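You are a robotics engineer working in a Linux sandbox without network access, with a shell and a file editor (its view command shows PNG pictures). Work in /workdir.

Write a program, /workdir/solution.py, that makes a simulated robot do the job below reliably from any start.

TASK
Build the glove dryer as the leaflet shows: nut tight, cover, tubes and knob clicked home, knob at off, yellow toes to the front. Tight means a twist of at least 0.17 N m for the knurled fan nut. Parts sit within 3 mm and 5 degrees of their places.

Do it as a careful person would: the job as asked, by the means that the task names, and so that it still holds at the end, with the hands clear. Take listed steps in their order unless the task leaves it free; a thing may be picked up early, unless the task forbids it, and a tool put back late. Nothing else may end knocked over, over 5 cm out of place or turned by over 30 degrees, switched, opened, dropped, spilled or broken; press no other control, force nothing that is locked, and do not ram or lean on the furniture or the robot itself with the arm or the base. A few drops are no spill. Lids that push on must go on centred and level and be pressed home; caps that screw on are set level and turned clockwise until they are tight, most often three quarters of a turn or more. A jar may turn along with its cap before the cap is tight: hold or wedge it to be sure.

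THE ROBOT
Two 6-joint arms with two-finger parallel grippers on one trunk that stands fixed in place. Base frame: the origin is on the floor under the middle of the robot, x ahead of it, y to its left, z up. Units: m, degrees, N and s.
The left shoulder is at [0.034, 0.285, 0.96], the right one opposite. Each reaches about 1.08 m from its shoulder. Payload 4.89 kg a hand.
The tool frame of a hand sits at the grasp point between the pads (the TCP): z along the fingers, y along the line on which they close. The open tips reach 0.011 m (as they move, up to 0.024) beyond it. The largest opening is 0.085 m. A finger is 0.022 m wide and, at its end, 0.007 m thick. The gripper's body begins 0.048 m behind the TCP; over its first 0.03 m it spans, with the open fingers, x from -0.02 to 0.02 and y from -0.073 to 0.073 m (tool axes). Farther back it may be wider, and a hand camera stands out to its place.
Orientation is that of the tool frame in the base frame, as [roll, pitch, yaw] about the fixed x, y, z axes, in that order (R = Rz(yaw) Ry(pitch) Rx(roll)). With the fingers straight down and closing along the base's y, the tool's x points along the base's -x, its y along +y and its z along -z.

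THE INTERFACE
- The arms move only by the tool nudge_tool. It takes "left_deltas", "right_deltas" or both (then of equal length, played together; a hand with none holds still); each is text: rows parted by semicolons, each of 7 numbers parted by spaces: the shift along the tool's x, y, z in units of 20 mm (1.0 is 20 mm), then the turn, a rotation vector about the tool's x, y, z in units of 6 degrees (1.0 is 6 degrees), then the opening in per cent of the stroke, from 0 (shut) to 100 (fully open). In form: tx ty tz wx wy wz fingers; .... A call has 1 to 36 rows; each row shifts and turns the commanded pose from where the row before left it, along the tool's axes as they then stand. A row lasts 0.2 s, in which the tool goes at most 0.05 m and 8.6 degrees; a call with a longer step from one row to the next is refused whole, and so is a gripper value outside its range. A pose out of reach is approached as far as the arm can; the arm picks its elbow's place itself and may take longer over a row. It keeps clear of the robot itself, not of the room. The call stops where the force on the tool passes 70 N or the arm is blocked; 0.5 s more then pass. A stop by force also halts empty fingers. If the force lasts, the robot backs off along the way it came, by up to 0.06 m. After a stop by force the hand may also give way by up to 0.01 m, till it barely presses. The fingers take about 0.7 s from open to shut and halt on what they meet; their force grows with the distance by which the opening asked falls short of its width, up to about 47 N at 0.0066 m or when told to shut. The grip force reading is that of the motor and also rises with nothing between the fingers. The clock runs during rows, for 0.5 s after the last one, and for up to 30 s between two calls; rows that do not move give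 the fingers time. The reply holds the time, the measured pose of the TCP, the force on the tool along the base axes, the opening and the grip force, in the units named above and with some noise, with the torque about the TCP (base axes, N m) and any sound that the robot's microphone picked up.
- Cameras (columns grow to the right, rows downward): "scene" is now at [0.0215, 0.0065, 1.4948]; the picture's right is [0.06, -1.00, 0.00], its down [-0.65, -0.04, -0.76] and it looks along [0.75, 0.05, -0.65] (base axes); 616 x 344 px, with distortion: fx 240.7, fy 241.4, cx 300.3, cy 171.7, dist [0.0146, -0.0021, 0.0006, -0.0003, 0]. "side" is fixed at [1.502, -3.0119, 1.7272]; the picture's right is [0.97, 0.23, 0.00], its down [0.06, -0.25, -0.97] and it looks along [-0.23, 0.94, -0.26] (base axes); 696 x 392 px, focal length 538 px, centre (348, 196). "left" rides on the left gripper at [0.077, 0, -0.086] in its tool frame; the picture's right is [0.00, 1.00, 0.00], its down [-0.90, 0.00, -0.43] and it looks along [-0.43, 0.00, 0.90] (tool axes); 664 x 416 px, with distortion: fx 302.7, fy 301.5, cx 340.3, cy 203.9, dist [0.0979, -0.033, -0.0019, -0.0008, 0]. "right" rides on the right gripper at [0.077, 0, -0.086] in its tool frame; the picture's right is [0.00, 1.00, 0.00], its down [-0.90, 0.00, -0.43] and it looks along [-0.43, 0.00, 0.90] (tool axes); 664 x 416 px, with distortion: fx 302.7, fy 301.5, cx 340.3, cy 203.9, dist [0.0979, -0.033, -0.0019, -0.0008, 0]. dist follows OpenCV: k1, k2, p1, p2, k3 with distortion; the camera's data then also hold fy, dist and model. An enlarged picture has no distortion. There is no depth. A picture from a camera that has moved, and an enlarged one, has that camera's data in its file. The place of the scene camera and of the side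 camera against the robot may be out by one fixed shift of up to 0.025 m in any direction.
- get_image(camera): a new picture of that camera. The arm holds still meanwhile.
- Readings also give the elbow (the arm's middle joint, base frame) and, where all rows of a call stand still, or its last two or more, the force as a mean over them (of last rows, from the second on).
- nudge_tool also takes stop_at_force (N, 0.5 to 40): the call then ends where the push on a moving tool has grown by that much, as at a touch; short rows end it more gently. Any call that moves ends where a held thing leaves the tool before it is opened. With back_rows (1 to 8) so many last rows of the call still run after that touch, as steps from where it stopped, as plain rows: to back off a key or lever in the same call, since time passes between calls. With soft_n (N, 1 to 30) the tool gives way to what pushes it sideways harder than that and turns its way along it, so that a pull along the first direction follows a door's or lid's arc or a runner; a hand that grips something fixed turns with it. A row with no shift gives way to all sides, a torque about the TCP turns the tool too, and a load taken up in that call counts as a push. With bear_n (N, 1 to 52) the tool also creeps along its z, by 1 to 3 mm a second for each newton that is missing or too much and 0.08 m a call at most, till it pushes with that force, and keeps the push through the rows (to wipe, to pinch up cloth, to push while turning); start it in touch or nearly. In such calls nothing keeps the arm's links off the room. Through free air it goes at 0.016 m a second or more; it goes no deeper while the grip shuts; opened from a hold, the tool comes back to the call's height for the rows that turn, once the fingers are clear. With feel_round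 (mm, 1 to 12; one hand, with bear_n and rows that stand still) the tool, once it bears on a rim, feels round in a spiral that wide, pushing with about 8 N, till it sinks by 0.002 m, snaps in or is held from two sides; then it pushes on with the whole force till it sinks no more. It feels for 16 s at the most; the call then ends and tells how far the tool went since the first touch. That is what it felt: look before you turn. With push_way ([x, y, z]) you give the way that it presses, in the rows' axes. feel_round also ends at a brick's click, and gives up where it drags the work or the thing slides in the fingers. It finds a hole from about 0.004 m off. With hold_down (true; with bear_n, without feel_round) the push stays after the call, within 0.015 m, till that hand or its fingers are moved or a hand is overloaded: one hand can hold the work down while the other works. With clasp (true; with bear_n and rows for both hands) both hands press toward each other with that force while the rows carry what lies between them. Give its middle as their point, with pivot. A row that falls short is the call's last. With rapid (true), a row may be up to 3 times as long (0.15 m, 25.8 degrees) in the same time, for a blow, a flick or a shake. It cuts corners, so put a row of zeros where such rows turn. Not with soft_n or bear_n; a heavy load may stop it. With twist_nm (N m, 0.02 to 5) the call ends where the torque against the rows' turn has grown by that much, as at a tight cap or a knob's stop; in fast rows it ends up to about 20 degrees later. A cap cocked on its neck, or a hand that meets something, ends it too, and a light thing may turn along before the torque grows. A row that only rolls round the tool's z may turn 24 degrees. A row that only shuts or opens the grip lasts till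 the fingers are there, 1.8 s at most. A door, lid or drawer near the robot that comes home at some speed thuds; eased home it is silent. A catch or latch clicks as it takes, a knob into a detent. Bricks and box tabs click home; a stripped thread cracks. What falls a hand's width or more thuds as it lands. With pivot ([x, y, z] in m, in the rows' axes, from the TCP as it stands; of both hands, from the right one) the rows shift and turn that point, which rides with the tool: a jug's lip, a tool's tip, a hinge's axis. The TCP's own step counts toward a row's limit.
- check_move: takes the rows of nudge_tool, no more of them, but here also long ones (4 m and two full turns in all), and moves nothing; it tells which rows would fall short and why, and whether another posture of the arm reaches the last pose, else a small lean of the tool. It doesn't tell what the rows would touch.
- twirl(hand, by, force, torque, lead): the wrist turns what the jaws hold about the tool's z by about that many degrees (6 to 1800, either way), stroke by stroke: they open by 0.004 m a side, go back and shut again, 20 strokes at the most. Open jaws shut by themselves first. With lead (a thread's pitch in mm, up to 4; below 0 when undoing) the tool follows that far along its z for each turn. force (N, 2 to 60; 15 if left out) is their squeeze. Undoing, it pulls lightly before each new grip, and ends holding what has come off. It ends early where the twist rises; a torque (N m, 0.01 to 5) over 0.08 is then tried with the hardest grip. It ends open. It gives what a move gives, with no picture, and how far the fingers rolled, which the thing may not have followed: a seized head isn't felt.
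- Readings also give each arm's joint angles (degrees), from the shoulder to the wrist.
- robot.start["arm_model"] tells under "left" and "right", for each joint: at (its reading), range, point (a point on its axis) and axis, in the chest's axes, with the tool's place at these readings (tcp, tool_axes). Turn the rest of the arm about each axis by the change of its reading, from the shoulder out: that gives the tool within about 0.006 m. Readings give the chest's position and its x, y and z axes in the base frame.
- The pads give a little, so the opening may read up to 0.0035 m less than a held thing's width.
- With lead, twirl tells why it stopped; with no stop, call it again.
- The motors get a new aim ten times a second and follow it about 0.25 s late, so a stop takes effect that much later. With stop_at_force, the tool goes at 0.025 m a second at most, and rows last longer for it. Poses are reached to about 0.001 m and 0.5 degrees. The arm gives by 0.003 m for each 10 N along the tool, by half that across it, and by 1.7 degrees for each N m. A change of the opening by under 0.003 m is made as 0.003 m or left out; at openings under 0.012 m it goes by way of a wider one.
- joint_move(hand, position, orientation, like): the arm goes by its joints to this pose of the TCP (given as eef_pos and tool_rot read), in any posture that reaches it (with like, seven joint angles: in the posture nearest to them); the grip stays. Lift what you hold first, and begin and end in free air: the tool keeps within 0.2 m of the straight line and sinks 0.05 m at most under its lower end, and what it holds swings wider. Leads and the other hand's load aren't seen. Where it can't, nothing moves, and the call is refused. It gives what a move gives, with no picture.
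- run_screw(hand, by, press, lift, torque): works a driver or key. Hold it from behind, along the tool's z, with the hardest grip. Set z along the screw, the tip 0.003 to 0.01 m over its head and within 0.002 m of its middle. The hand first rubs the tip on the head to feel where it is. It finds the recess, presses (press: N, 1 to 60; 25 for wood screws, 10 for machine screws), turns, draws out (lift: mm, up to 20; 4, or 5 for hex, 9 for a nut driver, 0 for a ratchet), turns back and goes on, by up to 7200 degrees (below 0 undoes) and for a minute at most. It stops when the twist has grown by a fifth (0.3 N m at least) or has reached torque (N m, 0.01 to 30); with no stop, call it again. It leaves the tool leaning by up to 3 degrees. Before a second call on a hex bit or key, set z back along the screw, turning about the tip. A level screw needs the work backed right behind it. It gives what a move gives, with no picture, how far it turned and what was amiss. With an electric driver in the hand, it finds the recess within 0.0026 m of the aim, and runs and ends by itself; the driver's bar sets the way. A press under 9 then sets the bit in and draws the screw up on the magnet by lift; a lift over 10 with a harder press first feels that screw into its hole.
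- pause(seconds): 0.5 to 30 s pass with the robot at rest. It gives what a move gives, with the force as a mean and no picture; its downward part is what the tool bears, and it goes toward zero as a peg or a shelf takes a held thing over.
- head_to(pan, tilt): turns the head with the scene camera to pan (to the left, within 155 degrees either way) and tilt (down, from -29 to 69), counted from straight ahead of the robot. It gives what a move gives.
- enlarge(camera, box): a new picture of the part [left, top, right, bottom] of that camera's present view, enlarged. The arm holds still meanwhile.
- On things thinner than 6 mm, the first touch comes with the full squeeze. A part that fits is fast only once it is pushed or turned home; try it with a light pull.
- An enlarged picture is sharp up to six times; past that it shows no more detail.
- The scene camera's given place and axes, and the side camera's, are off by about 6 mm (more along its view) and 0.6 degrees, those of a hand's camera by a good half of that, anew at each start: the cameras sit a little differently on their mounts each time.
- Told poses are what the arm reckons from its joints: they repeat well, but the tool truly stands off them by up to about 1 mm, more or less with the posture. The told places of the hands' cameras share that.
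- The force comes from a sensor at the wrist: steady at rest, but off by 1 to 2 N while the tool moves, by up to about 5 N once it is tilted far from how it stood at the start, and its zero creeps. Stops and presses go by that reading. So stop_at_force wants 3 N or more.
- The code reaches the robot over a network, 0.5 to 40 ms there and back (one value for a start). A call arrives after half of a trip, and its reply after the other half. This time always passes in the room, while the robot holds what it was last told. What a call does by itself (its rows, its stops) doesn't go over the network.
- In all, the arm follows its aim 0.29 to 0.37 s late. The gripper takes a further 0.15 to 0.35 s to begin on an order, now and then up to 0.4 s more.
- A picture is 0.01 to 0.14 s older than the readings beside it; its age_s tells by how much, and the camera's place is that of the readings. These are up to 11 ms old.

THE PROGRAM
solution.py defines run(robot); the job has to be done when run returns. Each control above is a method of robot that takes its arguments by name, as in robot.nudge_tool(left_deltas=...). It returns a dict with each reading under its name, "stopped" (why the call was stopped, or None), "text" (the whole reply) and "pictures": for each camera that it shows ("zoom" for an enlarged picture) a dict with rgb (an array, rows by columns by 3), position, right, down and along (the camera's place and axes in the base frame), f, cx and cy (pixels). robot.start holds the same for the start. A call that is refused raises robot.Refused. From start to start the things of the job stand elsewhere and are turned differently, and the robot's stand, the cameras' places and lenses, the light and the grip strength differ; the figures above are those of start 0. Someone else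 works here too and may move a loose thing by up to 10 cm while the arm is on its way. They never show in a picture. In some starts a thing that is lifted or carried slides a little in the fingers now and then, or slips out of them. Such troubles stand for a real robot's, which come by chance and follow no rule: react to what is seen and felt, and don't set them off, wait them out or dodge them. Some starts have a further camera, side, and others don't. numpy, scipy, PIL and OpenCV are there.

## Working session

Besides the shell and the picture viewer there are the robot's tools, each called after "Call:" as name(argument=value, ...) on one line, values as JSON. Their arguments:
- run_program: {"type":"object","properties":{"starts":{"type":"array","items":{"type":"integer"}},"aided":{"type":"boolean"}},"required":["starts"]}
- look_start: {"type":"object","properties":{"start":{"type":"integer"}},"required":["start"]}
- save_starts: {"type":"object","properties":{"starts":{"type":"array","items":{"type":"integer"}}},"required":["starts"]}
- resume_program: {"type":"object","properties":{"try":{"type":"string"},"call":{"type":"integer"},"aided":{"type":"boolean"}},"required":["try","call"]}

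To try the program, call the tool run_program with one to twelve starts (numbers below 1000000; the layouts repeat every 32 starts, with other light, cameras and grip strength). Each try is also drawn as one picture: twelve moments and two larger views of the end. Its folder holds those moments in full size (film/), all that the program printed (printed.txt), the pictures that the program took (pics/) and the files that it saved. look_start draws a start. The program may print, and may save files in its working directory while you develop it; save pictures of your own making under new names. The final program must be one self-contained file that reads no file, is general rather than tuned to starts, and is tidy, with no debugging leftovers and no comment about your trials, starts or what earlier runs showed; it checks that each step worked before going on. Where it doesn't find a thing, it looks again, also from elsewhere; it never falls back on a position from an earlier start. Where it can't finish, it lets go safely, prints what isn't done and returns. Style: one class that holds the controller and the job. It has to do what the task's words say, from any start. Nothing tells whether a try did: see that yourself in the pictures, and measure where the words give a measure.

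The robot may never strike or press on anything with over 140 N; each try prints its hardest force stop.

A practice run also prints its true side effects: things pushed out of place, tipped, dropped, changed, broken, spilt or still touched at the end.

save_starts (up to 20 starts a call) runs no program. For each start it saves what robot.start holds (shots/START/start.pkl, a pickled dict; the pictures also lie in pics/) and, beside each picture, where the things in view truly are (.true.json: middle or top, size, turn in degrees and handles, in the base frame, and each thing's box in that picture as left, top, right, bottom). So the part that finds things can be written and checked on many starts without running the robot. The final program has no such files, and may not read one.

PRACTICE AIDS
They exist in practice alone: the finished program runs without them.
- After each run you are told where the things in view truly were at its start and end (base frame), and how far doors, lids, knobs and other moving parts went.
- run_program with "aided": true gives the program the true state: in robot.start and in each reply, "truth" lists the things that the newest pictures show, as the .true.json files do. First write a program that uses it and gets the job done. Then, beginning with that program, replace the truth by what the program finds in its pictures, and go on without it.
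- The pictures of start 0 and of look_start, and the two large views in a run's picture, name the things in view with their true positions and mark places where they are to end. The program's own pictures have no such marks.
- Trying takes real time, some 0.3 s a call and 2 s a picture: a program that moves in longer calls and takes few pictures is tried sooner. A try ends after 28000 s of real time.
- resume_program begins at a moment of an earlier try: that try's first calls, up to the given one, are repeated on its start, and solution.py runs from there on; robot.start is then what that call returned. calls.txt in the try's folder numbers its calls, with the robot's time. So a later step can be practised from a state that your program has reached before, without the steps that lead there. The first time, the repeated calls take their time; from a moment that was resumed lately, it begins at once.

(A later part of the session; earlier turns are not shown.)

Call:
run_program(starts=[2038,2039,2040,2041,2042,2043,2044,2045,2046,2047])

```text
start 2038: the program ran to its end; ended at 1120 s after 586 calls; force stops 0; side effects: none; picture: runs/035_start2038/film.png
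truly, at the start (base frame, m): glove dryer base middle [0.881, -0.119, 0.787], turned -90.0 degrees; fan middle [0.852, 0.129, 0.749], turned -1.0 degrees; air filter middle [0.773, 0.375, 0.759], turned -156.0 degrees; scent cartridge middle [1.062, -0.115, 0.76], turned -141.0 degrees; seal collar middle [0.682, 0.423, 0.746], turned 74.0 degrees; boot nozzle middle [0.916, 0.474, 0.77], turned 121.0 degrees; seal collar middle [0.706, 0.173, 0.746], turned 81.0 degrees; boot nozzle middle [0.911, -0.362, 0.77], turned -138.0 degrees; seal collar middle [0.664, 0.324, 0.746], turned -32.0 degrees; glove nozzle middle [0.75, 0.282, 0.781], turned -152.0 degrees; seal collar middle [0.924, 0.186, 0.746], turned -152.0 degrees; glove nozzle middle [0.697, -0.332, 0.781], turned -94.0 degrees; knurled fan nut middle [0.727, 0.037, 0.745], turned 178.0 degrees; fan cover middle [0.707, -0.175, 0.77], turned -118.0 degrees; timer knob middle [0.663, -0.029, 0.748], turned -77.0 degrees; long air tube middle [0.936, 0.332, 0.758], turned -112.0 degrees
truly, at the end (base frame, m): glove dryer base middle [0.881, -0.119, 0.787], turned -90.0 degrees; fan middle [0.881, -0.119, 0.814], turned -16.0 degrees; air filter middle [0.881, -0.119, 0.82], turned -156.0 degrees; scent cartridge middle [0.954, -0.119, 0.822], turned -89.0 degrees; seal collar middle [0.829, -0.01, 0.807], turned 44.0 degrees; boot nozzle middle [0.921, -0.214, 0.963], turned -89.0 degrees; seal collar middle [0.937, -0.214, 0.807], turned 47.0 degrees; boot nozzle middle [0.921, -0.024, 0.963], turned -89.0 degrees; seal collar middle [0.936, -0.024, 0.807], turned -56.0 degrees; glove nozzle middle [0.828, -0.01, 0.915], turned 91.0 degrees; seal collar middle [0.83, -0.23, 0.807], turned 105.0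 degrees; glove nozzle middle [0.83, -0.229, 0.915], turned 90.0 degrees; knurled fan nut middle [0.881, -0.119, 0.828], turned 166.0 degrees; fan cover middle [0.881, -0.119, 0.832], turned -118.0 degrees; timer knob middle [0.813, -0.12, 0.809], turned -92.0 degrees; long air tube middle [0.937, -0.214, 0.883], turned -134.0 degrees
trying again, as the long tube slipped out of the fingers
the glove dryer is built

start 2039: the program ran to its end; ended at 1192 s after 663 calls; force stops 0; side effects: none; picture: runs/035_start2039/film.png
truly, at the start (base frame, m): glove dryer base middle [0.87, -0.175, 0.787], turned -90.0 degrees; fan middle [0.658, 0.045, 0.749], turned -162.0 degrees; air filter middle [0.698, 0.357, 0.759], turned 16.0 degrees; scent cartridge middle [0.708, -0.387, 0.76], turned 101.0 degrees; seal collar middle [0.733, 0.451, 0.746], turned 166.0 degrees; boot nozzle middle [0.885, 0.437, 0.77], turned 75.0 degrees; seal collar middle [0.793, 0.037, 0.746], turned -17.0 degrees; boot nozzle middle [1.094, -0.218, 0.77], turned -117.0 degrees; seal collar middle [0.84, 0.345, 0.746], turned -160.0 degrees; glove nozzle middle [0.799, 0.205, 0.781], turned 173.0 degrees; seal collar middle [0.71, 0.252, 0.746], turned -107.0 degrees; glove nozzle middle [0.62, -0.433, 0.781], turned 150.0 degrees; knurled fan nut middle [0.717, 0.077, 0.745], turned -41.0 degrees; fan cover middle [0.794, -0.426, 0.77], turned -167.0 degrees; timer knob middle [0.711, -0.148, 0.748], turned -42.0 degrees; long air tube middle [0.956, 0.314, 0.81], turned 167.0 degrees
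truly, at the end (base frame, m): glove dryer base middle [0.869, -0.175, 0.787], turned -90.0 degrees; fan middle [0.87, -0.176, 0.814], turned -177.0 degrees; air filter middle [0.87, -0.176, 0.82], turned -105.0 degrees; scent cartridge middle [0.942, -0.176, 0.821], turned 89.0 degrees; seal collar middle [0.817, -0.285, 0.807], turned 101.0 degrees; boot nozzle middle [0.909, -0.27, 0.963], turned -90.0 degrees; seal collar middle [0.924, -0.27, 0.807], turned -75.0 degrees; boot nozzle middle [0.909, -0.08, 0.963], turned -90.0 degrees; seal collar middle [0.817, -0.066, 0.807], turned 170.0 degrees; glove nozzle middle [0.817, -0.286, 0.915], turned 89.0 degrees; seal collar middle [0.924, -0.081, 0.807], turned -135.0 degrees; glove nozzle middle [0.818, -0.065, 0.915], turned -90.0 degrees; knurled fan nut middle [0.869, -0.175, 0.828], turned -66.0 degrees; fan cover middle [0.869, -0.175, 0.832], turned -136.0 degrees; timer knob middle [0.801, -0.175, 0.809], turned -89.0 degrees; long air tube middle [0.924, -0.08, 0.883], turned 137.0 degrees
trying again, as the collar slipped out of the fingers
trying again, as the collar slipped out of the fingers
the glove dryer is built

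start 2040: the program ran to its end; ended at 1032 s after 538 calls; force stops 0; side effects: none; picture: runs/035_start2040/film.png
truly, at the start (base frame, m): glove dryer base middle [0.895, -0.158, 0.787], turned -87.0 degrees; fan middle [1.025, 0.155, 0.749], turned -22.0 degrees; air filter middle [0.847, 0.288, 0.759], turned -61.0 degrees; scent cartridge middle [0.727, -0.167, 0.76], turned -175.0 degrees; seal collar middle [0.673, 0.274, 0.746], turned -28.0 degrees; boot nozzle middle [0.814, 0.378, 0.77], turned 109.0 degrees; seal collar middle [0.696, 0.392, 0.746], turned 152.0 degrees; boot nozzle middle [0.828, -0.42, 0.77], turned -172.0 degrees; seal collar middle [0.713, 0.053, 0.746], turned -149.0 degrees; glove nozzle middle [0.81, 0.145, 0.781], turned 71.0 degrees; seal collar middle [0.705, 0.165, 0.746], turned 14.0 degrees; glove nozzle middle [0.737, -0.452, 0.781], turned -131.0 degrees; knurled fan nut middle [0.834, 0.062, 0.745], turned 163.0 degrees; fan cover middle [0.695, -0.249, 0.77], turned -73.0 degrees; timer knob middle [0.731, -0.09, 0.748], turned -47.0 degrees; long air tube middle [1.0, 0.264, 0.758], turned -32.0 degrees
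truly, at the end (base frame, m): glove dryer base middle [0.895, -0.158, 0.787], turned -87.0 degrees; fan middle [0.894, -0.157, 0.814], turned -34.0 degrees; air filter middle [0.895, -0.158, 0.82], turned -148.0 degrees; scent cartridge middle [0.967, -0.153, 0.821], turned -87.0 degrees; seal collar middle [0.849, -0.27, 0.807], turned -71.0 degrees; boot nozzle middle [0.939, -0.251, 0.963], turned -87.0 degrees; seal collar middle [0.837, -0.051, 0.807], turned 109.0 degrees; boot nozzle middle [0.931, -0.061, 0.963], turned -87.0 degrees; seal collar middle [0.944, -0.06, 0.807], turned 64.0 degrees; glove nozzle middle [0.849, -0.27, 0.915], turned -86.0 degrees; seal collar middle [0.955, -0.249, 0.807], turned -12.0 degrees; glove nozzle middle [0.838, -0.051, 0.915], turned -87.0 degrees; knurled fan nut middle [0.895, -0.158, 0.828], turned -117.0 degrees; fan cover middle [0.895, -0.158, 0.832], turned -71.0 degrees; timer knob middle [0.827, -0.161, 0.809], turned -85.0 degrees; long air tube middle [0.955, -0.25, 0.883], turned 168.0 degrees
trying again, as the glove nozzle slipped out of the fingers
the glove dryer is built

start 2041: the program ran to its end; ended at 1049 s after 507 calls; force stops 0; side effects: none; picture: runs/035_start2041/film.png
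truly, at the start (base frame, m): glove dryer base middle [0.918, -0.185, 0.787], turned -85.0 degrees; fan middle [0.745, 0.279, 0.749], turned 154.0 degrees; air filter middle [0.681, 0.442, 0.759], turned 87.0 degrees; scent cartridge middle [0.646, -0.164, 0.76], turned -134.0 degrees; seal collar middle [0.629, 0.348, 0.746], turned -71.0 degrees; boot nozzle middle [0.982, 0.382, 0.77], turned 27.0 degrees; seal collar middle [0.819, 0.373, 0.746], turned 1.0 degrees; boot nozzle middle [0.844, -0.439, 0.77], turned -16.0 degrees; seal collar middle [0.755, 0.176, 0.746], turned 26.0 degrees; glove nozzle middle [0.817, 0.287, 0.781], turned -97.0 degrees; seal collar middle [0.824, 0.067, 0.746], turned 178.0 degrees; glove nozzle middle [0.682, -0.404, 0.781], turned 175.0 degrees; knurled fan nut middle [0.676, -0.019, 0.745], turned 105.0 degrees; fan cover middle [0.725, -0.264, 0.77], turned -124.0 degrees; timer knob middle [0.723, -0.148, 0.748], turned -22.0 degrees; long air tube middle [1.024, 0.227, 0.81], turned 159.0 degrees
truly, at the end (base frame, m): glove dryer base middle [0.918, -0.185, 0.787], turned -85.0 degrees; fan middle [0.918, -0.185, 0.814], turned 113.0 degrees; air filter middle [0.917, -0.185, 0.82], turned 32.0 degrees; scent cartridge middle [0.99, -0.18, 0.821], turned -86.0 degrees; seal collar middle [0.965, -0.085, 0.807], turned -95.0 degrees; boot nozzle middle [0.966, -0.276, 0.963], turned -86.0 degrees; seal collar middle [0.857, -0.08, 0.807], turned 19.0 degrees; boot nozzle middle [0.949, -0.087, 0.963], turned -85.0 degrees; seal collar middle [0.98, -0.275, 0.807], turned 0.0 degrees; glove nozzle middle [0.856, -0.08, 0.915], turned -85.0 degrees; seal collar middle [0.874, -0.299, 0.807], turned 152.0 degrees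; glove nozzle middle [0.875, -0.299, 0.915], turned 95.0 degrees; knurled fan nut middle [0.918, -0.185, 0.828], turned 69.0 degrees; fan cover middle [0.918, -0.185, 0.832], turned -120.0 degrees; timer knob middle [0.85, -0.191, 0.809], turned -85.0 degrees; long air tube middle [0.98, -0.275, 0.883], turned 133.0 degrees
the glove dryer is built

start 2042: the program ran to its end; ended at 1131 s after 611 calls; force stops 0; side effects: none; picture: runs/035_start2042/film.png
truly, at the start (base frame, m): glove dryer base middle [0.867, -0.069, 0.787], turned -93.0 degrees; fan middle [0.665, 0.281, 0.749], turned -174.0 degrees; air filter middle [0.913, 0.516, 0.759], turned 12.0 degrees; scent cartridge middle [0.874, -0.275, 0.76], turned 11.0 degrees; seal collar middle [0.859, 0.346, 0.746], turned 81.0 degrees; boot nozzle middle [0.767, 0.439, 0.77], turned -93.0 degrees; seal collar middle [0.977, 0.236, 0.746], turned 155.0 degrees; boot nozzle middle [0.813, -0.298, 0.77], turned 5.0 degrees; seal collar middle [0.699, -0.09, 0.746], turned 49.0 degrees; glove nozzle middle [1.034, 0.026, 0.781], turned -94.0 degrees; seal collar middle [0.769, 0.363, 0.746], turned 40.0 degrees; glove nozzle middle [0.73, -0.326, 0.781], turned 127.0 degrees; knurled fan nut middle [0.698, 0.115, 0.745], turned 171.0 degrees; fan cover middle [0.688, -0.197, 0.77], turned 31.0 degrees; timer knob middle [0.68, 0.059, 0.748], turned -54.0 degrees; long air tube middle [0.999, 0.37, 0.758], turned 133.0 degrees
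truly, at the end (base frame, m): glove dryer base middle [0.867, -0.069, 0.787], turned -93.0 degrees; fan middle [0.866, -0.068, 0.814], turned 154.0 degrees; air filter middle [0.866, -0.069, 0.82], turned -65.0 degrees; scent cartridge middle [0.939, -0.072, 0.821], turned -93.0 degrees; seal collar middle [0.918, -0.166, 0.807], turned 33.0 degrees; boot nozzle middle [0.911, 0.024, 0.963], turned -93.0 degrees; seal collar middle [0.811, -0.177, 0.807], turned 122.0 degrees; boot nozzle middle [0.903, -0.166, 0.963], turned -93.0 degrees; seal collar middle [0.926, 0.023, 0.807], turned 29.0 degrees; glove nozzle middle [0.82, 0.043, 0.915], turned -93.0 degrees; seal collar middle [0.821, 0.043, 0.807], turned -37.0 degrees; glove nozzle middle [0.81, -0.177, 0.915], turned -92.0 degrees; knurled fan nut middle [0.867, -0.069, 0.828], turned 113.0 degrees; fan cover middle [0.867, -0.069, 0.832], turned 28.0 degrees; timer knob middle [0.799, -0.066, 0.809], turned -93.0 degrees; long air tube middle [0.926, 0.023, 0.883], turned 163.0 degrees
trying again, as the fingers did not close on the glove nozzle as they should
the glove dryer is built

start 2043: the program ran to its end; ended at 1074 s after 587 calls; force stops 0; side effects: none; picture: runs/035_start2043/film.png
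truly, at the start (base frame, m): glove dryer base middle [0.897, -0.085, 0.787], turned -103.0 degrees; fan middle [0.737, 0.302, 0.749], turned -2.0 degrees; air filter middle [0.791, 0.412, 0.759], turned 95.0 degrees; scent cartridge middle [0.709, -0.056, 0.76], turned -98.0 degrees; seal collar middle [0.817, 0.531, 0.746], turned -75.0 degrees; boot nozzle middle [1.049, 0.461, 0.77], turned 155.0 degrees; seal collar middle [0.842, 0.224, 0.746], turned 8.0 degrees; boot nozzle middle [1.093, -0.349, 0.77], turned -90.0 degrees; seal collar middle [0.74, 0.153, 0.746], turned 54.0 degrees; glove nozzle middle [0.993, 0.302, 0.781], turned 134.0 degrees; seal collar middle [0.664, 0.142, 0.746], turned -9.0 degrees; glove nozzle middle [0.759, -0.34, 0.781], turned -124.0 degrees; knurled fan nut middle [0.648, 0.081, 0.745], turned 164.0 degrees; fan cover middle [0.688, -0.155, 0.77], turned 141.0 degrees; timer knob middle [0.66, 0.029, 0.748], turned -42.0 degrees; long air tube middle [0.923, 0.428, 0.758], turned -150.0 degrees
truly, at the end (base frame, m): glove dryer base middle [0.896, -0.085, 0.787], turned -102.0 degrees; fan middle [0.897, -0.085, 0.814], turned -61.0 degrees; air filter middle [0.895, -0.085, 0.82], turned 25.0 degrees; scent cartridge middle [0.967, -0.1, 0.821], turned -102.0 degrees; seal collar middle [0.822, -0.181, 0.807], turned 168.0 degrees; boot nozzle middle [0.915, -0.186, 0.963], turned -102.0 degrees; seal collar middle [0.869, 0.034, 0.807], turned -2.0 degrees; boot nozzle middle [0.956, -0.001, 0.963], turned -103.0 degrees; seal collar middle [0.929, -0.19, 0.807], turned 10.0 degrees; glove nozzle middle [0.869, 0.033, 0.915], turned 76.0 degrees; seal collar middle [0.97, -0.004, 0.807], turned 144.0 degrees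; glove nozzle middle [0.822, -0.182, 0.915], turned -102.0 degrees; knurled fan nut middle [0.896, -0.085, 0.828], turned 126.0 degrees; fan cover middle [0.896, -0.085, 0.832], turned 144.0 degrees; timer knob middle [0.83, -0.071, 0.809], turned -103.0 degrees; long air tube middle [0.929, -0.19, 0.883], turned 122.0 degrees
trying again, as the filter is not where it was seen
trying again, as the filter slipped out of the fingers
the glove dryer is built

start 2044: the program ran to its end; ended at 1071 s after 518 calls; force stops 0; side effects: none; picture: runs/035_start2044/film.png
truly, at the start (base frame, m): glove dryer base middle [0.856, -0.193, 0.787], turned -93.0 degrees; fan middle [0.857, 0.005, 0.749], turned -171.0 degrees; air filter middle [0.75, 0.42, 0.759], turned -84.0 degrees; scent cartridge middle [0.796, 0.036, 0.76], turned 90.0 degrees; seal collar middle [0.873, 0.333, 0.746], turned -125.0 degrees; boot nozzle middle [0.68, 0.174, 0.77], turned -124.0 degrees; seal collar middle [1.096, 0.328, 0.746], turned -158.0 degrees; boot nozzle middle [0.671, -0.473, 0.77], turned -83.0 degrees; seal collar middle [0.778, 0.234, 0.746], turned -41.0 degrees; glove nozzle middle [0.785, 0.324, 0.781], turned 100.0 degrees; seal collar middle [0.943, 0.167, 0.746], turned -50.0 degrees; glove nozzle middle [0.693, -0.391, 0.781], turned -87.0 degrees; knurled fan nut middle [0.798, 0.086, 0.745], turned -176.0 degrees; fan cover middle [0.679, -0.294, 0.77], turned 119.0 degrees; timer knob middle [0.703, -0.043, 0.748], turned -51.0 degrees; long air tube middle [1.003, 0.295, 0.81], turned 177.0 degrees
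truly, at the end (base frame, m): glove dryer base middle [0.856, -0.193, 0.787], turned -93.0 degrees; fan middle [0.855, -0.193, 0.814], turned -68.0 degrees; air filter middle [0.856, -0.192, 0.82], turned -132.0 degrees; scent cartridge middle [0.929, -0.196, 0.821], turned 88.0 degrees; seal collar middle [0.907, -0.29, 0.807], turned -142.0 degrees; boot nozzle middle [0.892, -0.29, 0.963], turned -93.0 degrees; seal collar middle [0.8, -0.301, 0.807], turned -133.0 degrees; boot nozzle middle [0.901, -0.1, 0.963], turned -93.0 degrees; seal collar middle [0.914, -0.101, 0.807], turned -164.0 degrees; glove nozzle middle [0.8, -0.301, 0.915], turned -92.0 degrees; seal collar middle [0.809, -0.081, 0.807], turned -67.0 degrees; glove nozzle middle [0.809, -0.082, 0.915], turned 87.0 degrees; knurled fan nut middle [0.856, -0.193, 0.828], turned 98.0 degrees; fan cover middle [0.856, -0.193, 0.832], turned 131.0 degrees; timer knob middle [0.788, -0.19, 0.809], turned -92.0 degrees; long air tube middle [0.907, -0.291, 0.883], turned 130.0 degrees
the glove dryer is built

start 2045: the program ran to its end; ended at 1135 s after 562 calls; force stops 0; side effects: none; picture: runs/035_start2045/film.png
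truly, at the start (base frame, m): glove dryer base middle [0.937, -0.21, 0.787], turned 177.0 degrees; fan middle [0.832, 0.026, 0.749], turned 108.0 degrees; air filter middle [0.654, 0.143, 0.759], turned 103.0 degrees; scent cartridge middle [0.725, -0.253, 0.76], turned 4.0 degrees; seal collar middle [0.685, 0.415, 0.746], turned -81.0 degrees; boot nozzle middle [0.818, 0.367, 0.77], turned -58.0 degrees; seal collar middle [1.009, 0.341, 0.746], turned -161.0 degrees; boot nozzle middle [0.667, -0.432, 0.77], turned 15.0 degrees; seal collar middle [0.958, 0.424, 0.746], turned 155.0 degrees; glove nozzle middle [0.756, 0.202, 0.781], turned -74.0 degrees; seal collar middle [0.659, 0.287, 0.746], turned -38.0 degrees; glove nozzle middle [0.848, -0.411, 0.781], turned 92.0 degrees; knurled fan nut middle [0.72, 0.06, 0.745], turned 47.0 degrees; fan cover middle [0.672, -0.324, 0.77], turned -175.0 degrees; timer knob middle [0.721, -0.055, 0.748], turned -77.0 degrees; long air tube middle [0.968, 0.185, 0.758], turned -95.0 degrees
truly, at the end (base frame, m): glove dryer base middle [0.938, -0.213, 0.787], turned 178.0 degrees; fan middle [0.937, -0.213, 0.814], turned 105.0 degrees; air filter middle [0.937, -0.213, 0.82], turned 87.0 degrees; scent cartridge middle [0.936, -0.285, 0.821], turned -2.0 degrees; seal collar middle [1.031, -0.271, 0.807], turned -158.0 degrees; boot nozzle middle [0.841, -0.25, 0.963], turned 178.0 degrees; seal collar middle [0.83, -0.157, 0.807], turned 164.0 degrees; boot nozzle middle [1.032, -0.256, 0.963], turned 178.0 degrees; seal collar middle [0.842, -0.264, 0.807], turned 48.0 degrees; glove nozzle middle [1.049, -0.164, 0.915], turned 179.0 degrees; seal collar middle [1.049, -0.165, 0.807], turned -131.0 degrees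; glove nozzle middle [0.829, -0.157, 0.915], turned 177.0 degrees; knurled fan nut middle [0.938, -0.213, 0.828], turned 44.0 degrees; fan cover middle [0.938, -0.213, 0.832], turned -162.0 degrees; timer knob middle [0.94, -0.145, 0.809], turned 180.0 degrees; long air tube middle [1.031, -0.271, 0.883], turned -122.0 degrees
trying again, as the boot nozzle is not where it was seen
the glove dryer is built

start 2046: the program ran to its end; ended at 1018 s after 503 calls; force stops 0; side effects: none; picture: runs/035_start2046/film.png
truly, at the start (base frame, m): glove dryer base middle [0.908, -0.161, 0.787], turned -81.0 degrees; fan middle [0.655, 0.165, 0.749], turned -87.0 degrees; air filter middle [0.787, 0.386, 0.759], turned -100.0 degrees; scent cartridge middle [0.708, -0.156, 0.76], turned 175.0 degrees; seal collar middle [0.695, 0.421, 0.746], turned 167.0 degrees; boot nozzle middle [0.763, 0.279, 0.77], turned 28.0 degrees; seal collar middle [0.78, 0.175, 0.746], turned -91.0 degrees; boot nozzle middle [0.743, -0.46, 0.77], turned -94.0 degrees; seal collar middle [0.651, 0.058, 0.746], turned 92.0 degrees; glove nozzle middle [0.878, 0.383, 0.781], turned 58.0 degrees; seal collar middle [0.829, 0.071, 0.746], turned 2.0 degrees; glove nozzle middle [0.696, -0.378, 0.781], turned 175.0 degrees; knurled fan nut middle [0.722, 0.051, 0.745], turned -171.0 degrees; fan cover middle [0.684, -0.226, 0.77], turned 171.0 degrees; timer knob middle [0.677, -0.093, 0.748], turned -85.0 degrees; long air tube middle [0.969, 0.335, 0.758], turned 23.0 degrees
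truly, at the end (base frame, m): glove dryer base middle [0.908, -0.161, 0.787], turned -81.0 degrees; fan middle [0.908, -0.162, 0.814], turned -107.0 degrees; air filter middle [0.909, -0.162, 0.82], turned -106.0 degrees; scent cartridge middle [0.98, -0.151, 0.821], turned 99.0 degrees; seal collar middle [0.84, -0.061, 0.807], turned 131.0 degrees; boot nozzle middle [0.932, -0.062, 0.963], turned -81.0 degrees; seal collar middle [0.977, -0.247, 0.807], turned -112.0 degrees; boot nozzle middle [0.963, -0.249, 0.963], turned -81.0 degrees; seal collar middle [0.947, -0.059, 0.807], turned -64.0 degrees; glove nozzle middle [0.839, -0.061, 0.915], turned -80.0 degrees; seal collar middle [0.874, -0.278, 0.807], turned -4.0 degrees; glove nozzle middle [0.874, -0.278, 0.915], turned 99.0 degrees; knurled fan nut middle [0.908, -0.161, 0.828], turned 170.0 degrees; fan cover middle [0.908, -0.161, 0.832], turned 180.0 degrees; timer knob middle [0.841, -0.172, 0.809], turned -81.0 degrees; long air tube middle [0.977, -0.247, 0.883], turned -155.0 degrees
trying again, as the long tube sits awkwardly in the fingers
the glove dryer is built

start 2047: the program ran to its end; ended at 1362 s after 736 calls; force stops 0; side effects: none; picture: runs/035_start2047/film.png
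truly, at the start (base frame, m): glove dryer base middle [0.87, -0.075, 0.787], turned -90.0 degrees; fan middle [0.74, 0.197, 0.749], turned 3.0 degrees; air filter middle [0.732, 0.526, 0.759], turned 128.0 degrees; scent cartridge middle [0.78, -0.321, 0.76], turned 173.0 degrees; seal collar middle [0.67, 0.317, 0.746], turned 21.0 degrees; boot nozzle middle [0.887, 0.515, 0.77], turned -159.0 degrees; seal collar middle [0.842, 0.289, 0.746], turned -174.0 degrees; boot nozzle middle [1.033, -0.254, 0.77], turned 112.0 degrees; seal collar middle [0.829, 0.205, 0.746], turned -151.0 degrees; glove nozzle middle [1.105, 0.478, 0.781], turned 27.0 degrees; seal collar middle [0.818, 0.123, 0.746], turned 165.0 degrees; glove nozzle middle [0.697, -0.334, 0.781], turned 21.0 degrees; knurled fan nut middle [0.728, 0.093, 0.745], turned 23.0 degrees; fan cover middle [0.682, -0.217, 0.77], turned 167.0 degrees; timer knob middle [0.659, -0.042, 0.748], turned -39.0 degrees; long air tube middle [0.877, 0.41, 0.81], turned 159.0 degrees
truly, at the end (base frame, m): glove dryer base middle [0.871, -0.07, 0.787], turned -88.0 degrees; fan middle [0.871, -0.07, 0.814], turned -10.0 degrees; air filter middle [0.871, -0.07, 0.82], turned 85.0 degrees; scent cartridge middle [0.945, -0.069, 0.822], turned -89.0 degrees; seal collar middle [0.928, -0.164, 0.807], turned 26.0 degrees; boot nozzle middle [0.909, 0.025, 0.963], turned -88.0 degrees; seal collar middle [0.924, 0.026, 0.807], turned 146.0 degrees; boot nozzle middle [0.914, -0.164, 0.963], turned -87.0 degrees; seal collar middle [0.823, -0.182, 0.807], turned 175.0 degrees; glove nozzle middle [0.823, -0.182, 0.915], turned -87.0 degrees; seal collar middle [0.816, 0.038, 0.807], turned -134.0 degrees;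 glove nozzle middle [0.815, 0.038, 0.915], turned 92.0 degrees; knurled fan nut middle [0.871, -0.07, 0.828], turned 29.0 degrees; fan cover middle [0.871, -0.07, 0.832], turned -177.0 degrees; timer knob middle [0.803, -0.073, 0.809], turned -89.0 degrees; long air tube middle [0.923, 0.026, 0.883], turned 131.0 degrees
trying again, as the cartridge does not sit right
trying again, as the fingers did not close on the cartridge as they should
trying again, as the cartridge does not come free
trying again, as the glove nozzle slipped out of the fingers
trying again, as the glove nozzle slipped out of the fingers
trying again, as the glove nozzle lies otherwise than it seemed
the glove dryer is built
```

Call:
run_program(starts=[2048,2049,2050,2051,2052,2053,2054,2055,2056,2057])

```text
start 2048: the program ran to its end; ended at 1070 s after 540 calls; force stops 0; side effects: none; picture: runs/036_start2048/film.png
truly, at the start (base frame, m): glove dryer base middle [0.881, -0.188, 0.787], turned -90.0 degrees; fan middle [0.661, 0.284, 0.749], turned -28.0 degrees; air filter middle [0.728, 0.401, 0.759], turned 95.0 degrees; scent cartridge middle [0.857, 0.11, 0.76], turned -65.0 degrees; seal collar middle [0.646, 0.467, 0.746], turned -117.0 degrees; boot nozzle middle [0.748, 0.219, 0.77], turned 150.0 degrees; seal collar middle [0.918, 0.093, 0.746], turned 14.0 degrees; boot nozzle middle [0.814, -0.443, 0.77], turned 122.0 degrees; seal collar middle [0.748, 0.113, 0.746], turned 139.0 degrees; glove nozzle middle [0.837, 0.02, 0.781], turned 79.0 degrees; seal collar middle [0.815, 0.327, 0.746], turned -125.0 degrees; glove nozzle middle [0.72, -0.428, 0.781], turned -69.0 degrees; knurled fan nut middle [0.713, -0.014, 0.745], turned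 147.0 degrees; fan cover middle [0.73, -0.286, 0.77], turned -179.0 degrees; timer knob middle [0.733, -0.189, 0.748], turned -44.0 degrees; long air tube middle [0.988, 0.26, 0.758], turned -174.0 degrees
truly, at the end (base frame, m): glove dryer base middle [0.881, -0.188, 0.787], turned -90.0 degrees; fan middle [0.88, -0.188, 0.814], turned -73.0 degrees; air filter middle [0.881, -0.188, 0.82], turned 49.0 degrees; scent cartridge middle [0.953, -0.188, 0.821], turned -90.0 degrees; seal collar middle [0.936, -0.283, 0.807], turned -178.0 degrees; boot nozzle middle [0.921, -0.283, 0.963], turned -90.0 degrees; seal collar middle [0.83, -0.078, 0.807], turned -1.0 degrees; boot nozzle middle [0.921, -0.094, 0.963], turned -89.0 degrees; seal collar middle [0.936, -0.093, 0.807], turned 135.0 degrees; glove nozzle middle [0.83, -0.297, 0.915], turned 88.0 degrees; seal collar middle [0.829, -0.297, 0.807], turned -173.0 degrees; glove nozzle middle [0.829, -0.078, 0.915], turned 90.0 degrees; knurled fan nut middle [0.881, -0.188, 0.828], turned 124.0 degrees; fan cover middle [0.881, -0.188, 0.832], turned -179.0 degrees; timer knob middle [0.813, -0.188, 0.809], turned -89.0 degrees; long air tube middle [0.936, -0.283, 0.883], turned 136.0 degrees
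the glove dryer is built

start 2049: the program ran to its end; ended at 986 s after 477 calls; force stops 0; side effects: none; picture: runs/036_start2049/film.png
truly, at the start (base frame, m): glove dryer base middle [0.89, -0.078, 0.787], turned -89.0 degrees; fan middle [0.887, 0.138, 0.749], turned -4.0 degrees; air filter middle [0.763, 0.453, 0.759], turned 170.0 degrees; scent cartridge middle [0.667, 0.157, 0.76], turned 35.0 degrees; seal collar middle [0.881, 0.244, 0.746], turned -80.0 degrees; boot nozzle middle [0.712, 0.327, 0.77], turned -62.0 degrees; seal collar middle [0.871, 0.452, 0.746], turned -74.0 degrees; boot nozzle middle [0.759, -0.291, 0.77], turned 94.0 degrees; seal collar middle [0.747, 0.236, 0.746], turned -28.0 degrees; glove nozzle middle [0.996, 0.177, 0.781], turned 113.0 degrees; seal collar middle [1.035, 0.303, 0.746], turned -140.0 degrees; glove nozzle middle [0.675, -0.366, 0.781], turned 109.0 degrees; knurled fan nut middle [0.688, 0.055, 0.745], turned -165.0 degrees; fan cover middle [0.736, -0.207, 0.77], turned -178.0 degrees; timer knob middle [0.736, 0.044, 0.748], turned -90.0 degrees; long air tube middle [0.959, 0.369, 0.758], turned -167.0 degrees
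truly, at the end (base frame, m): glove dryer base middle [0.89, -0.078, 0.787], turned -90.0 degrees; fan middle [0.889, -0.078, 0.814], turned 85.0 degrees; air filter middle [0.89, -0.078, 0.82], turned 125.0 degrees; scent cartridge middle [0.962, -0.077, 0.821], turned 90.0 degrees; seal collar middle [0.944, 0.018, 0.807], turned -121.0 degrees; boot nozzle middle [0.928, 0.018, 0.963], turned -90.0 degrees; seal collar middle [0.839, -0.189, 0.807], turned -134.0 degrees; boot nozzle middle [0.929, -0.172, 0.963], turned -90.0 degrees; seal collar middle [0.945, -0.172, 0.807], turned -88.0 degrees; glove nozzle middle [0.839, -0.188, 0.915], turned 92.0 degrees; seal collar middle [0.836, 0.032, 0.807], turned -154.0 degrees; glove nozzle middle [0.837, 0.031, 0.915], turned -91.0 degrees; knurled fan nut middle [0.89, -0.078, 0.828], turned 174.0 degrees; fan cover middle [0.89, -0.078, 0.832], turned -162.0 degrees; timer knob middle [0.822, -0.078, 0.809], turned -91.0 degrees; long air tube middle [0.945, -0.172, 0.883], turned 150.0 degrees
the glove dryer is built

start 2050: the program ran to its end; ended at 1147 s after 630 calls; force stops 0; side effects: none; picture: runs/036_start2050/film.png
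truly, at the start (base frame, m): glove dryer base middle [0.88, -0.215, 0.787], turned -45.0 degrees; fan middle [0.758, -0.366, 0.749], turned 126.0 degrees; air filter middle [0.457, 0.017, 0.759], turned 114.0 degrees; scent cartridge middle [0.688, -0.042, 0.76], turned 47.0 degrees; seal collar middle [0.587, 0.32, 0.746], turned 72.0 degrees; boot nozzle middle [0.419, 0.138, 0.77], turned 30.0 degrees; seal collar middle [0.75, 0.07, 0.746], turned -121.0 degrees; boot nozzle middle [0.998, -0.423, 0.77], turned 0.0 degrees; seal collar middle [0.555, -0.142, 0.746], turned -116.0 degrees; glove nozzle middle [0.865, 0.028, 0.781], turned 140.0 degrees; seal collar middle [0.6, 0.013, 0.746], turned -166.0 degrees; glove nozzle middle [0.912, -0.518, 0.781], turned -178.0 degrees; knurled fan nut middle [0.653, -0.302, 0.745], turned -121.0 degrees; fan cover middle [0.85, -0.429, 0.77], turned -142.0 degrees; timer knob middle [0.73, -0.284, 0.748], turned 13.0 degrees; long air tube middle [0.617, 0.218, 0.81], turned -119.0 degrees
truly, at the end (base frame, m): glove dryer base middle [0.882, -0.219, 0.787], turned -37.0 degrees; fan middle [0.883, -0.219, 0.814], turned 134.0 degrees; air filter middle [0.883, -0.219, 0.82], turned 92.0 degrees; scent cartridge middle [0.927, -0.161, 0.821], turned 144.0 degrees; seal collar middle [0.764, -0.194, 0.807], turned 36.0 degrees; boot nozzle middle [0.831, -0.131, 0.963], turned -36.0 degrees; seal collar middle [0.938, -0.327, 0.807], turned -159.0 degrees; boot nozzle middle [0.981, -0.245, 0.963], turned -37.0 degrees; seal collar middle [0.839, -0.118, 0.807], turned -141.0 degrees; glove nozzle middle [0.763, -0.194, 0.915], turned 145.0 degrees; seal collar middle [0.991, -0.233, 0.807], turned -144.0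 degrees; glove nozzle middle [0.937, -0.327, 0.915], turned 143.0 degrees; knurled fan nut middle [0.882, -0.219, 0.828], turned -125.0 degrees; fan cover middle [0.882, -0.219, 0.832], turned -121.0 degrees; timer knob middle [0.841, -0.273, 0.809], turned -38.0 degrees; long air tube middle [0.84, -0.118, 0.883], turned -156.0 degrees
the glove dryer is built

start 2051: the program ran to its end; ended at 1231 s after 623 calls; force stops 0; side effects: none; picture: runs/036_start2051/film.png
truly, at the start (base frame, m): glove dryer base middle [0.87, -0.175, 0.787], turned -90.0 degrees; fan middle [0.665, 0.092, 0.749], turned -61.0 degrees; air filter middle [0.786, 0.43, 0.759], turned 17.0 degrees; scent cartridge middle [0.723, -0.173, 0.76], turned -60.0 degrees; seal collar middle [0.662, 0.232, 0.746], turned 124.0 degrees; boot nozzle middle [0.724, 0.351, 0.77], turned -95.0 degrees; seal collar middle [0.819, 0.056, 0.746], turned 4.0 degrees; boot nozzle middle [0.864, -0.42, 0.77], turned 73.0 degrees; seal collar middle [0.755, 0.243, 0.746], turned -114.0 degrees; glove nozzle middle [0.744, 0.06, 0.781], turned -117.0 degrees; seal collar middle [0.859, 0.164, 0.746], turned -37.0 degrees; glove nozzle middle [0.698, -0.36, 0.781], turned 160.0 degrees; knurled fan nut middle [0.671, -0.023, 0.745], turned -166.0 degrees; fan cover middle [0.669, -0.275, 0.77], turned 168.0 degrees; timer knob middle [0.665, -0.175, 0.748], turned 11.0 degrees; long air tube middle [0.959, 0.341, 0.758], turned -135.0 degrees
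truly, at the end (base frame, m): glove dryer base middle [0.86, -0.216, 0.787], turned -92.0 degrees; fan middle [0.859, -0.216, 0.814], turned -2.0 degrees; air filter middle [0.861, -0.216, 0.82], turned -90.0 degrees; scent cartridge middle [0.933, -0.218, 0.821], turned -92.0 degrees; seal collar middle [0.917, -0.122, 0.807], turned 106.0 degrees; boot nozzle middle [0.896, -0.312, 0.963], turned -92.0 degrees; seal collar middle [0.912, -0.312, 0.807], turned 44.0 degrees; boot nozzle middle [0.902, -0.123, 0.963], turned -92.0 degrees; seal collar middle [0.804, -0.324, 0.807], turned -142.0 degrees; glove nozzle middle [0.804, -0.324, 0.915], turned 88.0 degrees; seal collar middle [0.811, -0.104, 0.807], turned -53.0 degrees; glove nozzle middle [0.811, -0.104, 0.915], turned -93.0 degrees; knurled fan nut middle [0.86, -0.216, 0.828], turned 150.0 degrees; fan cover middle [0.86, -0.216, 0.832], turned 167.0 degrees; timer knob middle [0.792, -0.214, 0.809], turned -92.0 degrees; long air tube middle [0.918, -0.123, 0.883], turned 147.0 degrees
trying again, as the base is not where it was
trying again, as the long tube slipped out of the fingers
the glove dryer is built

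start 2052: the program ran to its end; ended at 1031 s after 501 calls; force stops 0; side effects: none; picture: runs/036_start2052/film.png
truly, at the start (base frame, m): glove dryer base middle [0.909, -0.158, 0.787], turned -98.0 degrees; fan middle [0.871, 0.06, 0.749], turned 8.0 degrees; air filter middle [0.829, 0.322, 0.759], turned -45.0 degrees; scent cartridge middle [0.876, 0.13, 0.76], turned 121.0 degrees; seal collar middle [0.814, 0.43, 0.746], turned -12.0 degrees; boot nozzle middle [0.942, 0.359, 0.77], turned 163.0 degrees; seal collar middle [0.669, 0.346, 0.746], turned 82.0 degrees; boot nozzle middle [0.788, -0.433, 0.77], turned -101.0 degrees; seal collar middle [0.685, 0.116, 0.746], turned -60.0 degrees; glove nozzle middle [1.044, 0.147, 0.781], turned -118.0 degrees; seal collar middle [0.8, 0.125, 0.746], turned -83.0 degrees; glove nozzle middle [0.696, -0.448, 0.781], turned 134.0 degrees; knurled fan nut middle [0.732, 0.046, 0.745], turned 160.0 degrees; fan cover middle [0.718, -0.228, 0.77], turned 80.0 degrees; timer knob middle [0.747, -0.007, 0.748], turned -72.0 degrees; long air tube middle [1.071, 0.343, 0.758], turned 85.0 degrees
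truly, at the end (base frame, m): glove dryer base middle [0.909, -0.158, 0.787], turned -98.0 degrees; fan middle [0.909, -0.157, 0.814], turned 45.0 degrees; air filter middle [0.908, -0.158, 0.82], turned -83.0 degrees; scent cartridge middle [0.981, -0.167, 0.821], turned 82.0 degrees; seal collar middle [0.843, -0.259, 0.807], turned -111.0 degrees; boot nozzle middle [0.935, -0.257, 0.963], turned -98.0 degrees; seal collar middle [0.872, -0.042, 0.807], turned 59.0 degrees; boot nozzle middle [0.961, -0.069, 0.963], turned -98.0 degrees; seal collar middle [0.977, -0.071, 0.807], turned -69.0 degrees; glove nozzle middle [0.872, -0.041, 0.915], turned -97.0 degrees; seal collar middle [0.95, -0.259, 0.807], turned -121.0 degrees; glove nozzle middle [0.843, -0.259, 0.915], turned -99.0 degrees; knurled fan nut middle [0.909, -0.158, 0.828], turned 128.0 degrees; fan cover middle [0.909, -0.158, 0.832], turned 87.0 degrees; timer knob middle [0.842, -0.148, 0.809], turned -99.0 degrees; long air tube middle [0.95, -0.259, 0.883], turned 138.0 degrees
the glove dryer is built

start 2053: the program ran to its end; ended at 1034 s after 514 calls; force stops 0; side effects: none; picture: runs/036_start2053/film.png
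truly, at the start (base frame, m): glove dryer base middle [0.892, -0.157, 0.787], turned -93.0 degrees; fan middle [0.994, 0.052, 0.749], turned 65.0 degrees; air filter middle [0.717, 0.269, 0.759], turned -19.0 degrees; scent cartridge middle [0.83, 0.044, 0.76], turned 25.0 degrees; seal collar middle [0.632, 0.39, 0.746], turned -108.0 degrees; boot nozzle middle [0.722, 0.139, 0.77], turned 51.0 degrees; seal collar middle [0.834, 0.111, 0.746], turned -97.0 degrees; boot nozzle middle [0.697, -0.181, 0.77], turned 58.0 degrees; seal collar middle [1.012, 0.161, 0.746], turned 16.0 degrees; glove nozzle middle [0.879, 0.395, 0.781], turned 124.0 degrees; seal collar middle [0.909, 0.052, 0.746], turned 80.0 degrees; glove nozzle middle [0.78, -0.411, 0.781], turned 168.0 degrees; knurled fan nut middle [0.674, -0.002, 0.745], turned 103.0 degrees; fan cover middle [0.712, -0.327, 0.77], turned 166.0 degrees; timer knob middle [0.662, -0.104, 0.748], turned -39.0 degrees; long air tube middle [0.863, 0.303, 0.81], turned -179.0 degrees
truly, at the end (base frame, m): glove dryer base middle [0.891, -0.157, 0.787], turned -93.0 degrees; fan middle [0.89, -0.158, 0.814], turned 77.0 degrees; air filter middle [0.89, -0.158, 0.82], turned -52.0 degrees; scent cartridge middle [0.963, -0.16, 0.821], turned 87.0 degrees; seal collar middle [0.941, -0.255, 0.807], turned -125.0 degrees; boot nozzle middle [0.935, -0.064, 0.963], turned -93.0 degrees; seal collar middle [0.951, -0.065, 0.807], turned -116.0 degrees; boot nozzle middle [0.926, -0.254, 0.963], turned -92.0 degrees; seal collar middle [0.834, -0.264, 0.807], turned -18.0 degrees; glove nozzle middle [0.833, -0.265, 0.915], turned -93.0 degrees; seal collar middle [0.843, -0.045, 0.807], turned 139.0 degrees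; glove nozzle middle [0.844, -0.045, 0.915], turned -92.0 degrees; knurled fan nut middle [0.891, -0.157, 0.828], turned 75.0 degrees; fan cover middle [0.891, -0.157, 0.832], turned 179.0 degrees; timer knob middle [0.823, -0.154, 0.809], turned -93.0 degrees; long air tube middle [0.95, -0.065, 0.883], turned 148.0 degrees
the glove dryer is built

start 2054: the program ran to its end; ended at 1213 s after 636 calls; force stops 0; side effects: none; picture: runs/036_start2054/film.png
truly, at the start (base frame, m): glove dryer base middle [0.887, -0.176, 0.787], turned 74.0 degrees; fan middle [0.66, 0.034, 0.749], turned -130.0 degrees; air filter middle [0.745, 0.413, 0.759], turned -6.0 degrees; scent cartridge middle [0.713, -0.251, 0.76], turned 22.0 degrees; seal collar middle [0.651, 0.279, 0.746], turned -99.0 degrees; boot nozzle middle [1.006, 0.42, 0.77], turned -155.0 degrees; seal collar middle [0.879, 0.128, 0.746], turned 1.0 degrees; boot nozzle middle [0.891, -0.448, 0.77], turned 164.0 degrees; seal collar middle [0.679, 0.19, 0.746], turned -147.0 degrees; glove nozzle middle [0.684, 0.111, 0.781], turned 94.0 degrees; seal collar middle [1.0, 0.181, 0.746], turned -84.0 degrees; glove nozzle middle [0.693, -0.445, 0.781], turned -59.0 degrees; knurled fan nut middle [0.71, -0.038, 0.745], turned -178.0 degrees; fan cover middle [0.69, -0.325, 0.77], turned -111.0 degrees; timer knob middle [0.718, -0.18, 0.748], turned -85.0 degrees; long air tube middle [0.867, 0.343, 0.758], turned -108.0 degrees
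truly, at the end (base frame, m): glove dryer base middle [0.886, -0.176, 0.787], turned 75.0 degrees; fan middle [0.885, -0.176, 0.814], turned -145.0 degrees; air filter middle [0.885, -0.177, 0.82], turned -156.0 degrees; scent cartridge middle [0.815, -0.156, 0.821], turned 75.0 degrees; seal collar middle [0.965, -0.083, 0.807], turned -128.0 degrees; boot nozzle middle [0.822, -0.256, 0.963], turned 74.0 degrees; seal collar middle [0.808, -0.253, 0.807], turned -45.0 degrees; boot nozzle middle [0.872, -0.074, 0.963], turned 74.0 degrees; seal collar middle [0.858, -0.07, 0.807], turned -162.0 degrees; glove nozzle middle [0.907, -0.295, 0.915], turned 75.0 degrees; seal collar middle [0.906, -0.295, 0.807], turned -84.0 degrees; glove nozzle middle [0.965, -0.084, 0.915], turned 75.0 degrees; knurled fan nut middle [0.886, -0.176, 0.828], turned 172.0 degrees; fan cover middle [0.886, -0.176, 0.832], turned -97.0 degrees; timer knob middle [0.951, -0.194, 0.809], turned 76.0 degrees; long air tube middle [0.807, -0.253, 0.883], turned 105.0 degrees
trying again, as the filter is not where it was seen
trying again, as the boot nozzle slipped out of the fingers
trying again, as the boot nozzle lies otherwise than it seemed
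the glove dryer is built

start 2055: the program ran to its end; ended at 1178 s after 603 calls; force stops 0; side effects: none; picture: runs/036_start2055/film.png
truly, at the start (base frame, m): glove dryer base middle [0.871, -0.173, 0.787], turned -90.0 degrees; fan middle [0.653, 0.153, 0.749], turned -98.0 degrees; air filter middle [0.948, 0.262, 0.759], turned -170.0 degrees; scent cartridge middle [0.925, -0.405, 0.76], turned 156.0 degrees; seal collar middle [0.761, 0.293, 0.746], turned -16.0 degrees; boot nozzle middle [0.913, 0.421, 0.77], turned 68.0 degrees; seal collar middle [0.69, 0.41, 0.746], turned -151.0 degrees; boot nozzle middle [1.073, -0.18, 0.77], turned 62.0 degrees; seal collar middle [0.706, 0.066, 0.746], turned -171.0 degrees; glove nozzle middle [0.788, 0.452, 0.781], turned 91.0 degrees; seal collar middle [0.757, 0.161, 0.746], turned -44.0 degrees; glove nozzle middle [0.706, -0.448, 0.781], turned -10.0 degrees; knurled fan nut middle [0.712, -0.134, 0.745], turned -174.0 degrees; fan cover middle [0.71, -0.323, 0.77], turned 71.0 degrees; timer knob middle [0.665, -0.06, 0.748], turned 10.0 degrees; long air tube middle [1.038, 0.162, 0.81], turned 167.0 degrees
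truly, at the end (base frame, m): glove dryer base middle [0.871, -0.173, 0.787], turned -90.0 degrees; fan middle [0.871, -0.173, 0.814], turned -144.0 degrees; air filter middle [0.871, -0.173, 0.82], turned 161.0 degrees; scent cartridge middle [0.944, -0.173, 0.821], turned 90.0 degrees; seal collar middle [0.819, -0.063, 0.807], turned -45.0 degrees; boot nozzle middle [0.911, -0.268, 0.963], turned -90.0 degrees; seal collar middle [0.82, -0.284, 0.807], turned 118.0 degrees; boot nozzle middle [0.91, -0.078, 0.963], turned -90.0 degrees; seal collar middle [0.926, -0.078, 0.807], turned 159.0 degrees; glove nozzle middle [0.82, -0.284, 0.915], turned 90.0 degrees; seal collar middle [0.926, -0.268, 0.807], turned -74.0 degrees; glove nozzle middle [0.819, -0.064, 0.915], turned 90.0 degrees; knurled fan nut middle [0.871, -0.173, 0.828], turned 177.0 degrees; fan cover middle [0.871, -0.173, 0.832], turned 87.0 degrees; timer knob middle [0.803, -0.173, 0.809], turned -89.0 degrees; long air tube middle [0.926, -0.268, 0.883], turned 137.0 degrees
the glove dryer is built

start 2056: the program ran to its end; ended at 1045 s after 524 calls; force stops 0; side effects: none; picture: runs/036_start2056/film.png
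truly, at the start (base frame, m): glove dryer base middle [0.866, -0.182, 0.787], turned 92.0 degrees; fan middle [0.783, 0.207, 0.749], turned -2.0 degrees; air filter middle [0.704, 0.414, 0.759], turned -141.0 degrees; scent cartridge middle [0.669, -0.015, 0.76], turned -43.0 degrees; seal collar middle [0.692, 0.331, 0.746], turned 1.0 degrees; boot nozzle middle [0.8, 0.386, 0.77], turned -81.0 degrees; seal collar middle [0.8, 0.084, 0.746], turned 91.0 degrees; boot nozzle middle [0.695, -0.179, 0.77], turned 4.0 degrees; seal collar middle [0.657, 0.239, 0.746], turned -39.0 degrees; glove nozzle middle [0.996, 0.154, 0.781], turned -99.0 degrees; seal collar middle [0.855, 0.287, 0.746], turned -96.0 degrees; glove nozzle middle [0.9, -0.429, 0.781], turned -132.0 degrees; knurled fan nut middle [0.728, -0.003, 0.745], turned -180.0 degrees; fan cover middle [0.68, -0.318, 0.77], turned -70.0 degrees; timer knob middle [0.671, -0.078, 0.748], turned -24.0 degrees; long air tube middle [0.957, 0.367, 0.758], turned -173.0 degrees
truly, at the end (base frame, m): glove dryer base middle [0.866, -0.182, 0.787], turned 91.0 degrees; fan middle [0.866, -0.182, 0.814], turned -31.0 degrees; air filter middle [0.866, -0.182, 0.82], turned 160.0 degrees; scent cartridge middle [0.794, -0.183, 0.821], turned -89.0 degrees; seal collar middle [0.814, -0.278, 0.807], turned -28.0 degrees; boot nozzle middle [0.828, -0.278, 0.963], turned 91.0 degrees; seal collar middle [0.916, -0.071, 0.807], turned 78.0 degrees; boot nozzle middle [0.824, -0.088, 0.963], turned 91.0 degrees; seal collar middle [0.808, -0.088, 0.807], turned -71.0 degrees; glove nozzle middle [0.921, -0.291, 0.915], turned 91.0 degrees; seal collar middle [0.921, -0.291, 0.807], turned -125.0 degrees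; glove nozzle middle [0.915, -0.071, 0.915], turned -89.0 degrees; knurled fan nut middle [0.866, -0.182, 0.828], turned 172.0 degrees; fan cover middle [0.866, -0.182, 0.832], turned -69.0 degrees; timer knob middle [0.934, -0.18, 0.809], turned 92.0 degrees; long air tube middle [0.814, -0.278, 0.883], turned 152.0 degrees
the glove dryer is built

start 2057: the program ran to its end; ended at 1135 s after 592 calls; force stops 0; side effects: none; picture: runs/036_start2057/film.png
truly, at the start (base frame, m): glove dryer base middle [0.861, -0.204, 0.787], turned 89.0 degrees; fan middle [0.709, 0.205, 0.749], turned -34.0 degrees; air filter middle [0.838, 0.411, 0.759], turned 20.0 degrees; scent cartridge middle [0.836, 0.003, 0.76], turned 173.0 degrees; seal collar middle [0.706, 0.407, 0.746], turned 22.0 degrees; boot nozzle middle [0.848, 0.302, 0.77], turned 139.0 degrees; seal collar middle [0.744, 0.012, 0.746], turned 96.0 degrees; boot nozzle middle [0.806, -0.427, 0.77], turned 98.0 degrees; seal collar middle [0.744, 0.288, 0.746], turned -78.0 degrees; glove nozzle middle [0.987, 0.174, 0.781], turned 55.0 degrees; seal collar middle [0.692, 0.113, 0.746], turned -25.0 degrees; glove nozzle middle [0.677, -0.475, 0.781], turned -127.0 degrees; knurled fan nut middle [0.773, 0.109, 0.745], turned -112.0 degrees; fan cover middle [0.693, -0.247, 0.77], turned 173.0 degrees; timer knob middle [0.675, -0.104, 0.748], turned -48.0 degrees; long air tube middle [0.971, 0.281, 0.81], turned 165.0 degrees
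truly, at the end (base frame, m): glove dryer base middle [0.86, -0.204, 0.787], turned 89.0 degrees; fan middle [0.861, -0.204, 0.814], turned -66.0 degrees; air filter middle [0.861, -0.204, 0.82], turned 79.0 degrees; scent cartridge middle [0.788, -0.203, 0.821], turned 89.0 degrees; seal collar middle [0.91, -0.316, 0.807], turned -42.0 degrees; boot nozzle middle [0.818, -0.298, 0.963], turned 89.0 degrees; seal collar middle [0.808, -0.108, 0.807], turned 36.0 degrees; boot nozzle middle [0.822, -0.108, 0.963], turned 89.0 degrees; seal collar middle [0.804, -0.298, 0.807], turned -106.0 degrees; glove nozzle middle [0.91, -0.316, 0.915], turned -91.0 degrees; seal collar middle [0.914, -0.096, 0.807], turned -39.0 degrees; glove nozzle middle [0.914, -0.096, 0.915], turned 89.0 degrees; knurled fan nut middle [0.86, -0.204, 0.828], turned -154.0 degrees; fan cover middle [0.86, -0.204, 0.832], turned 169.0 degrees; timer knob middle [0.928, -0.206, 0.809], turned 88.0 degrees; long air tube middle [0.803, -0.298, 0.883], turned 119.0 degrees
trying again, as the collar slipped out of the fingers
the glove dryer is built
```

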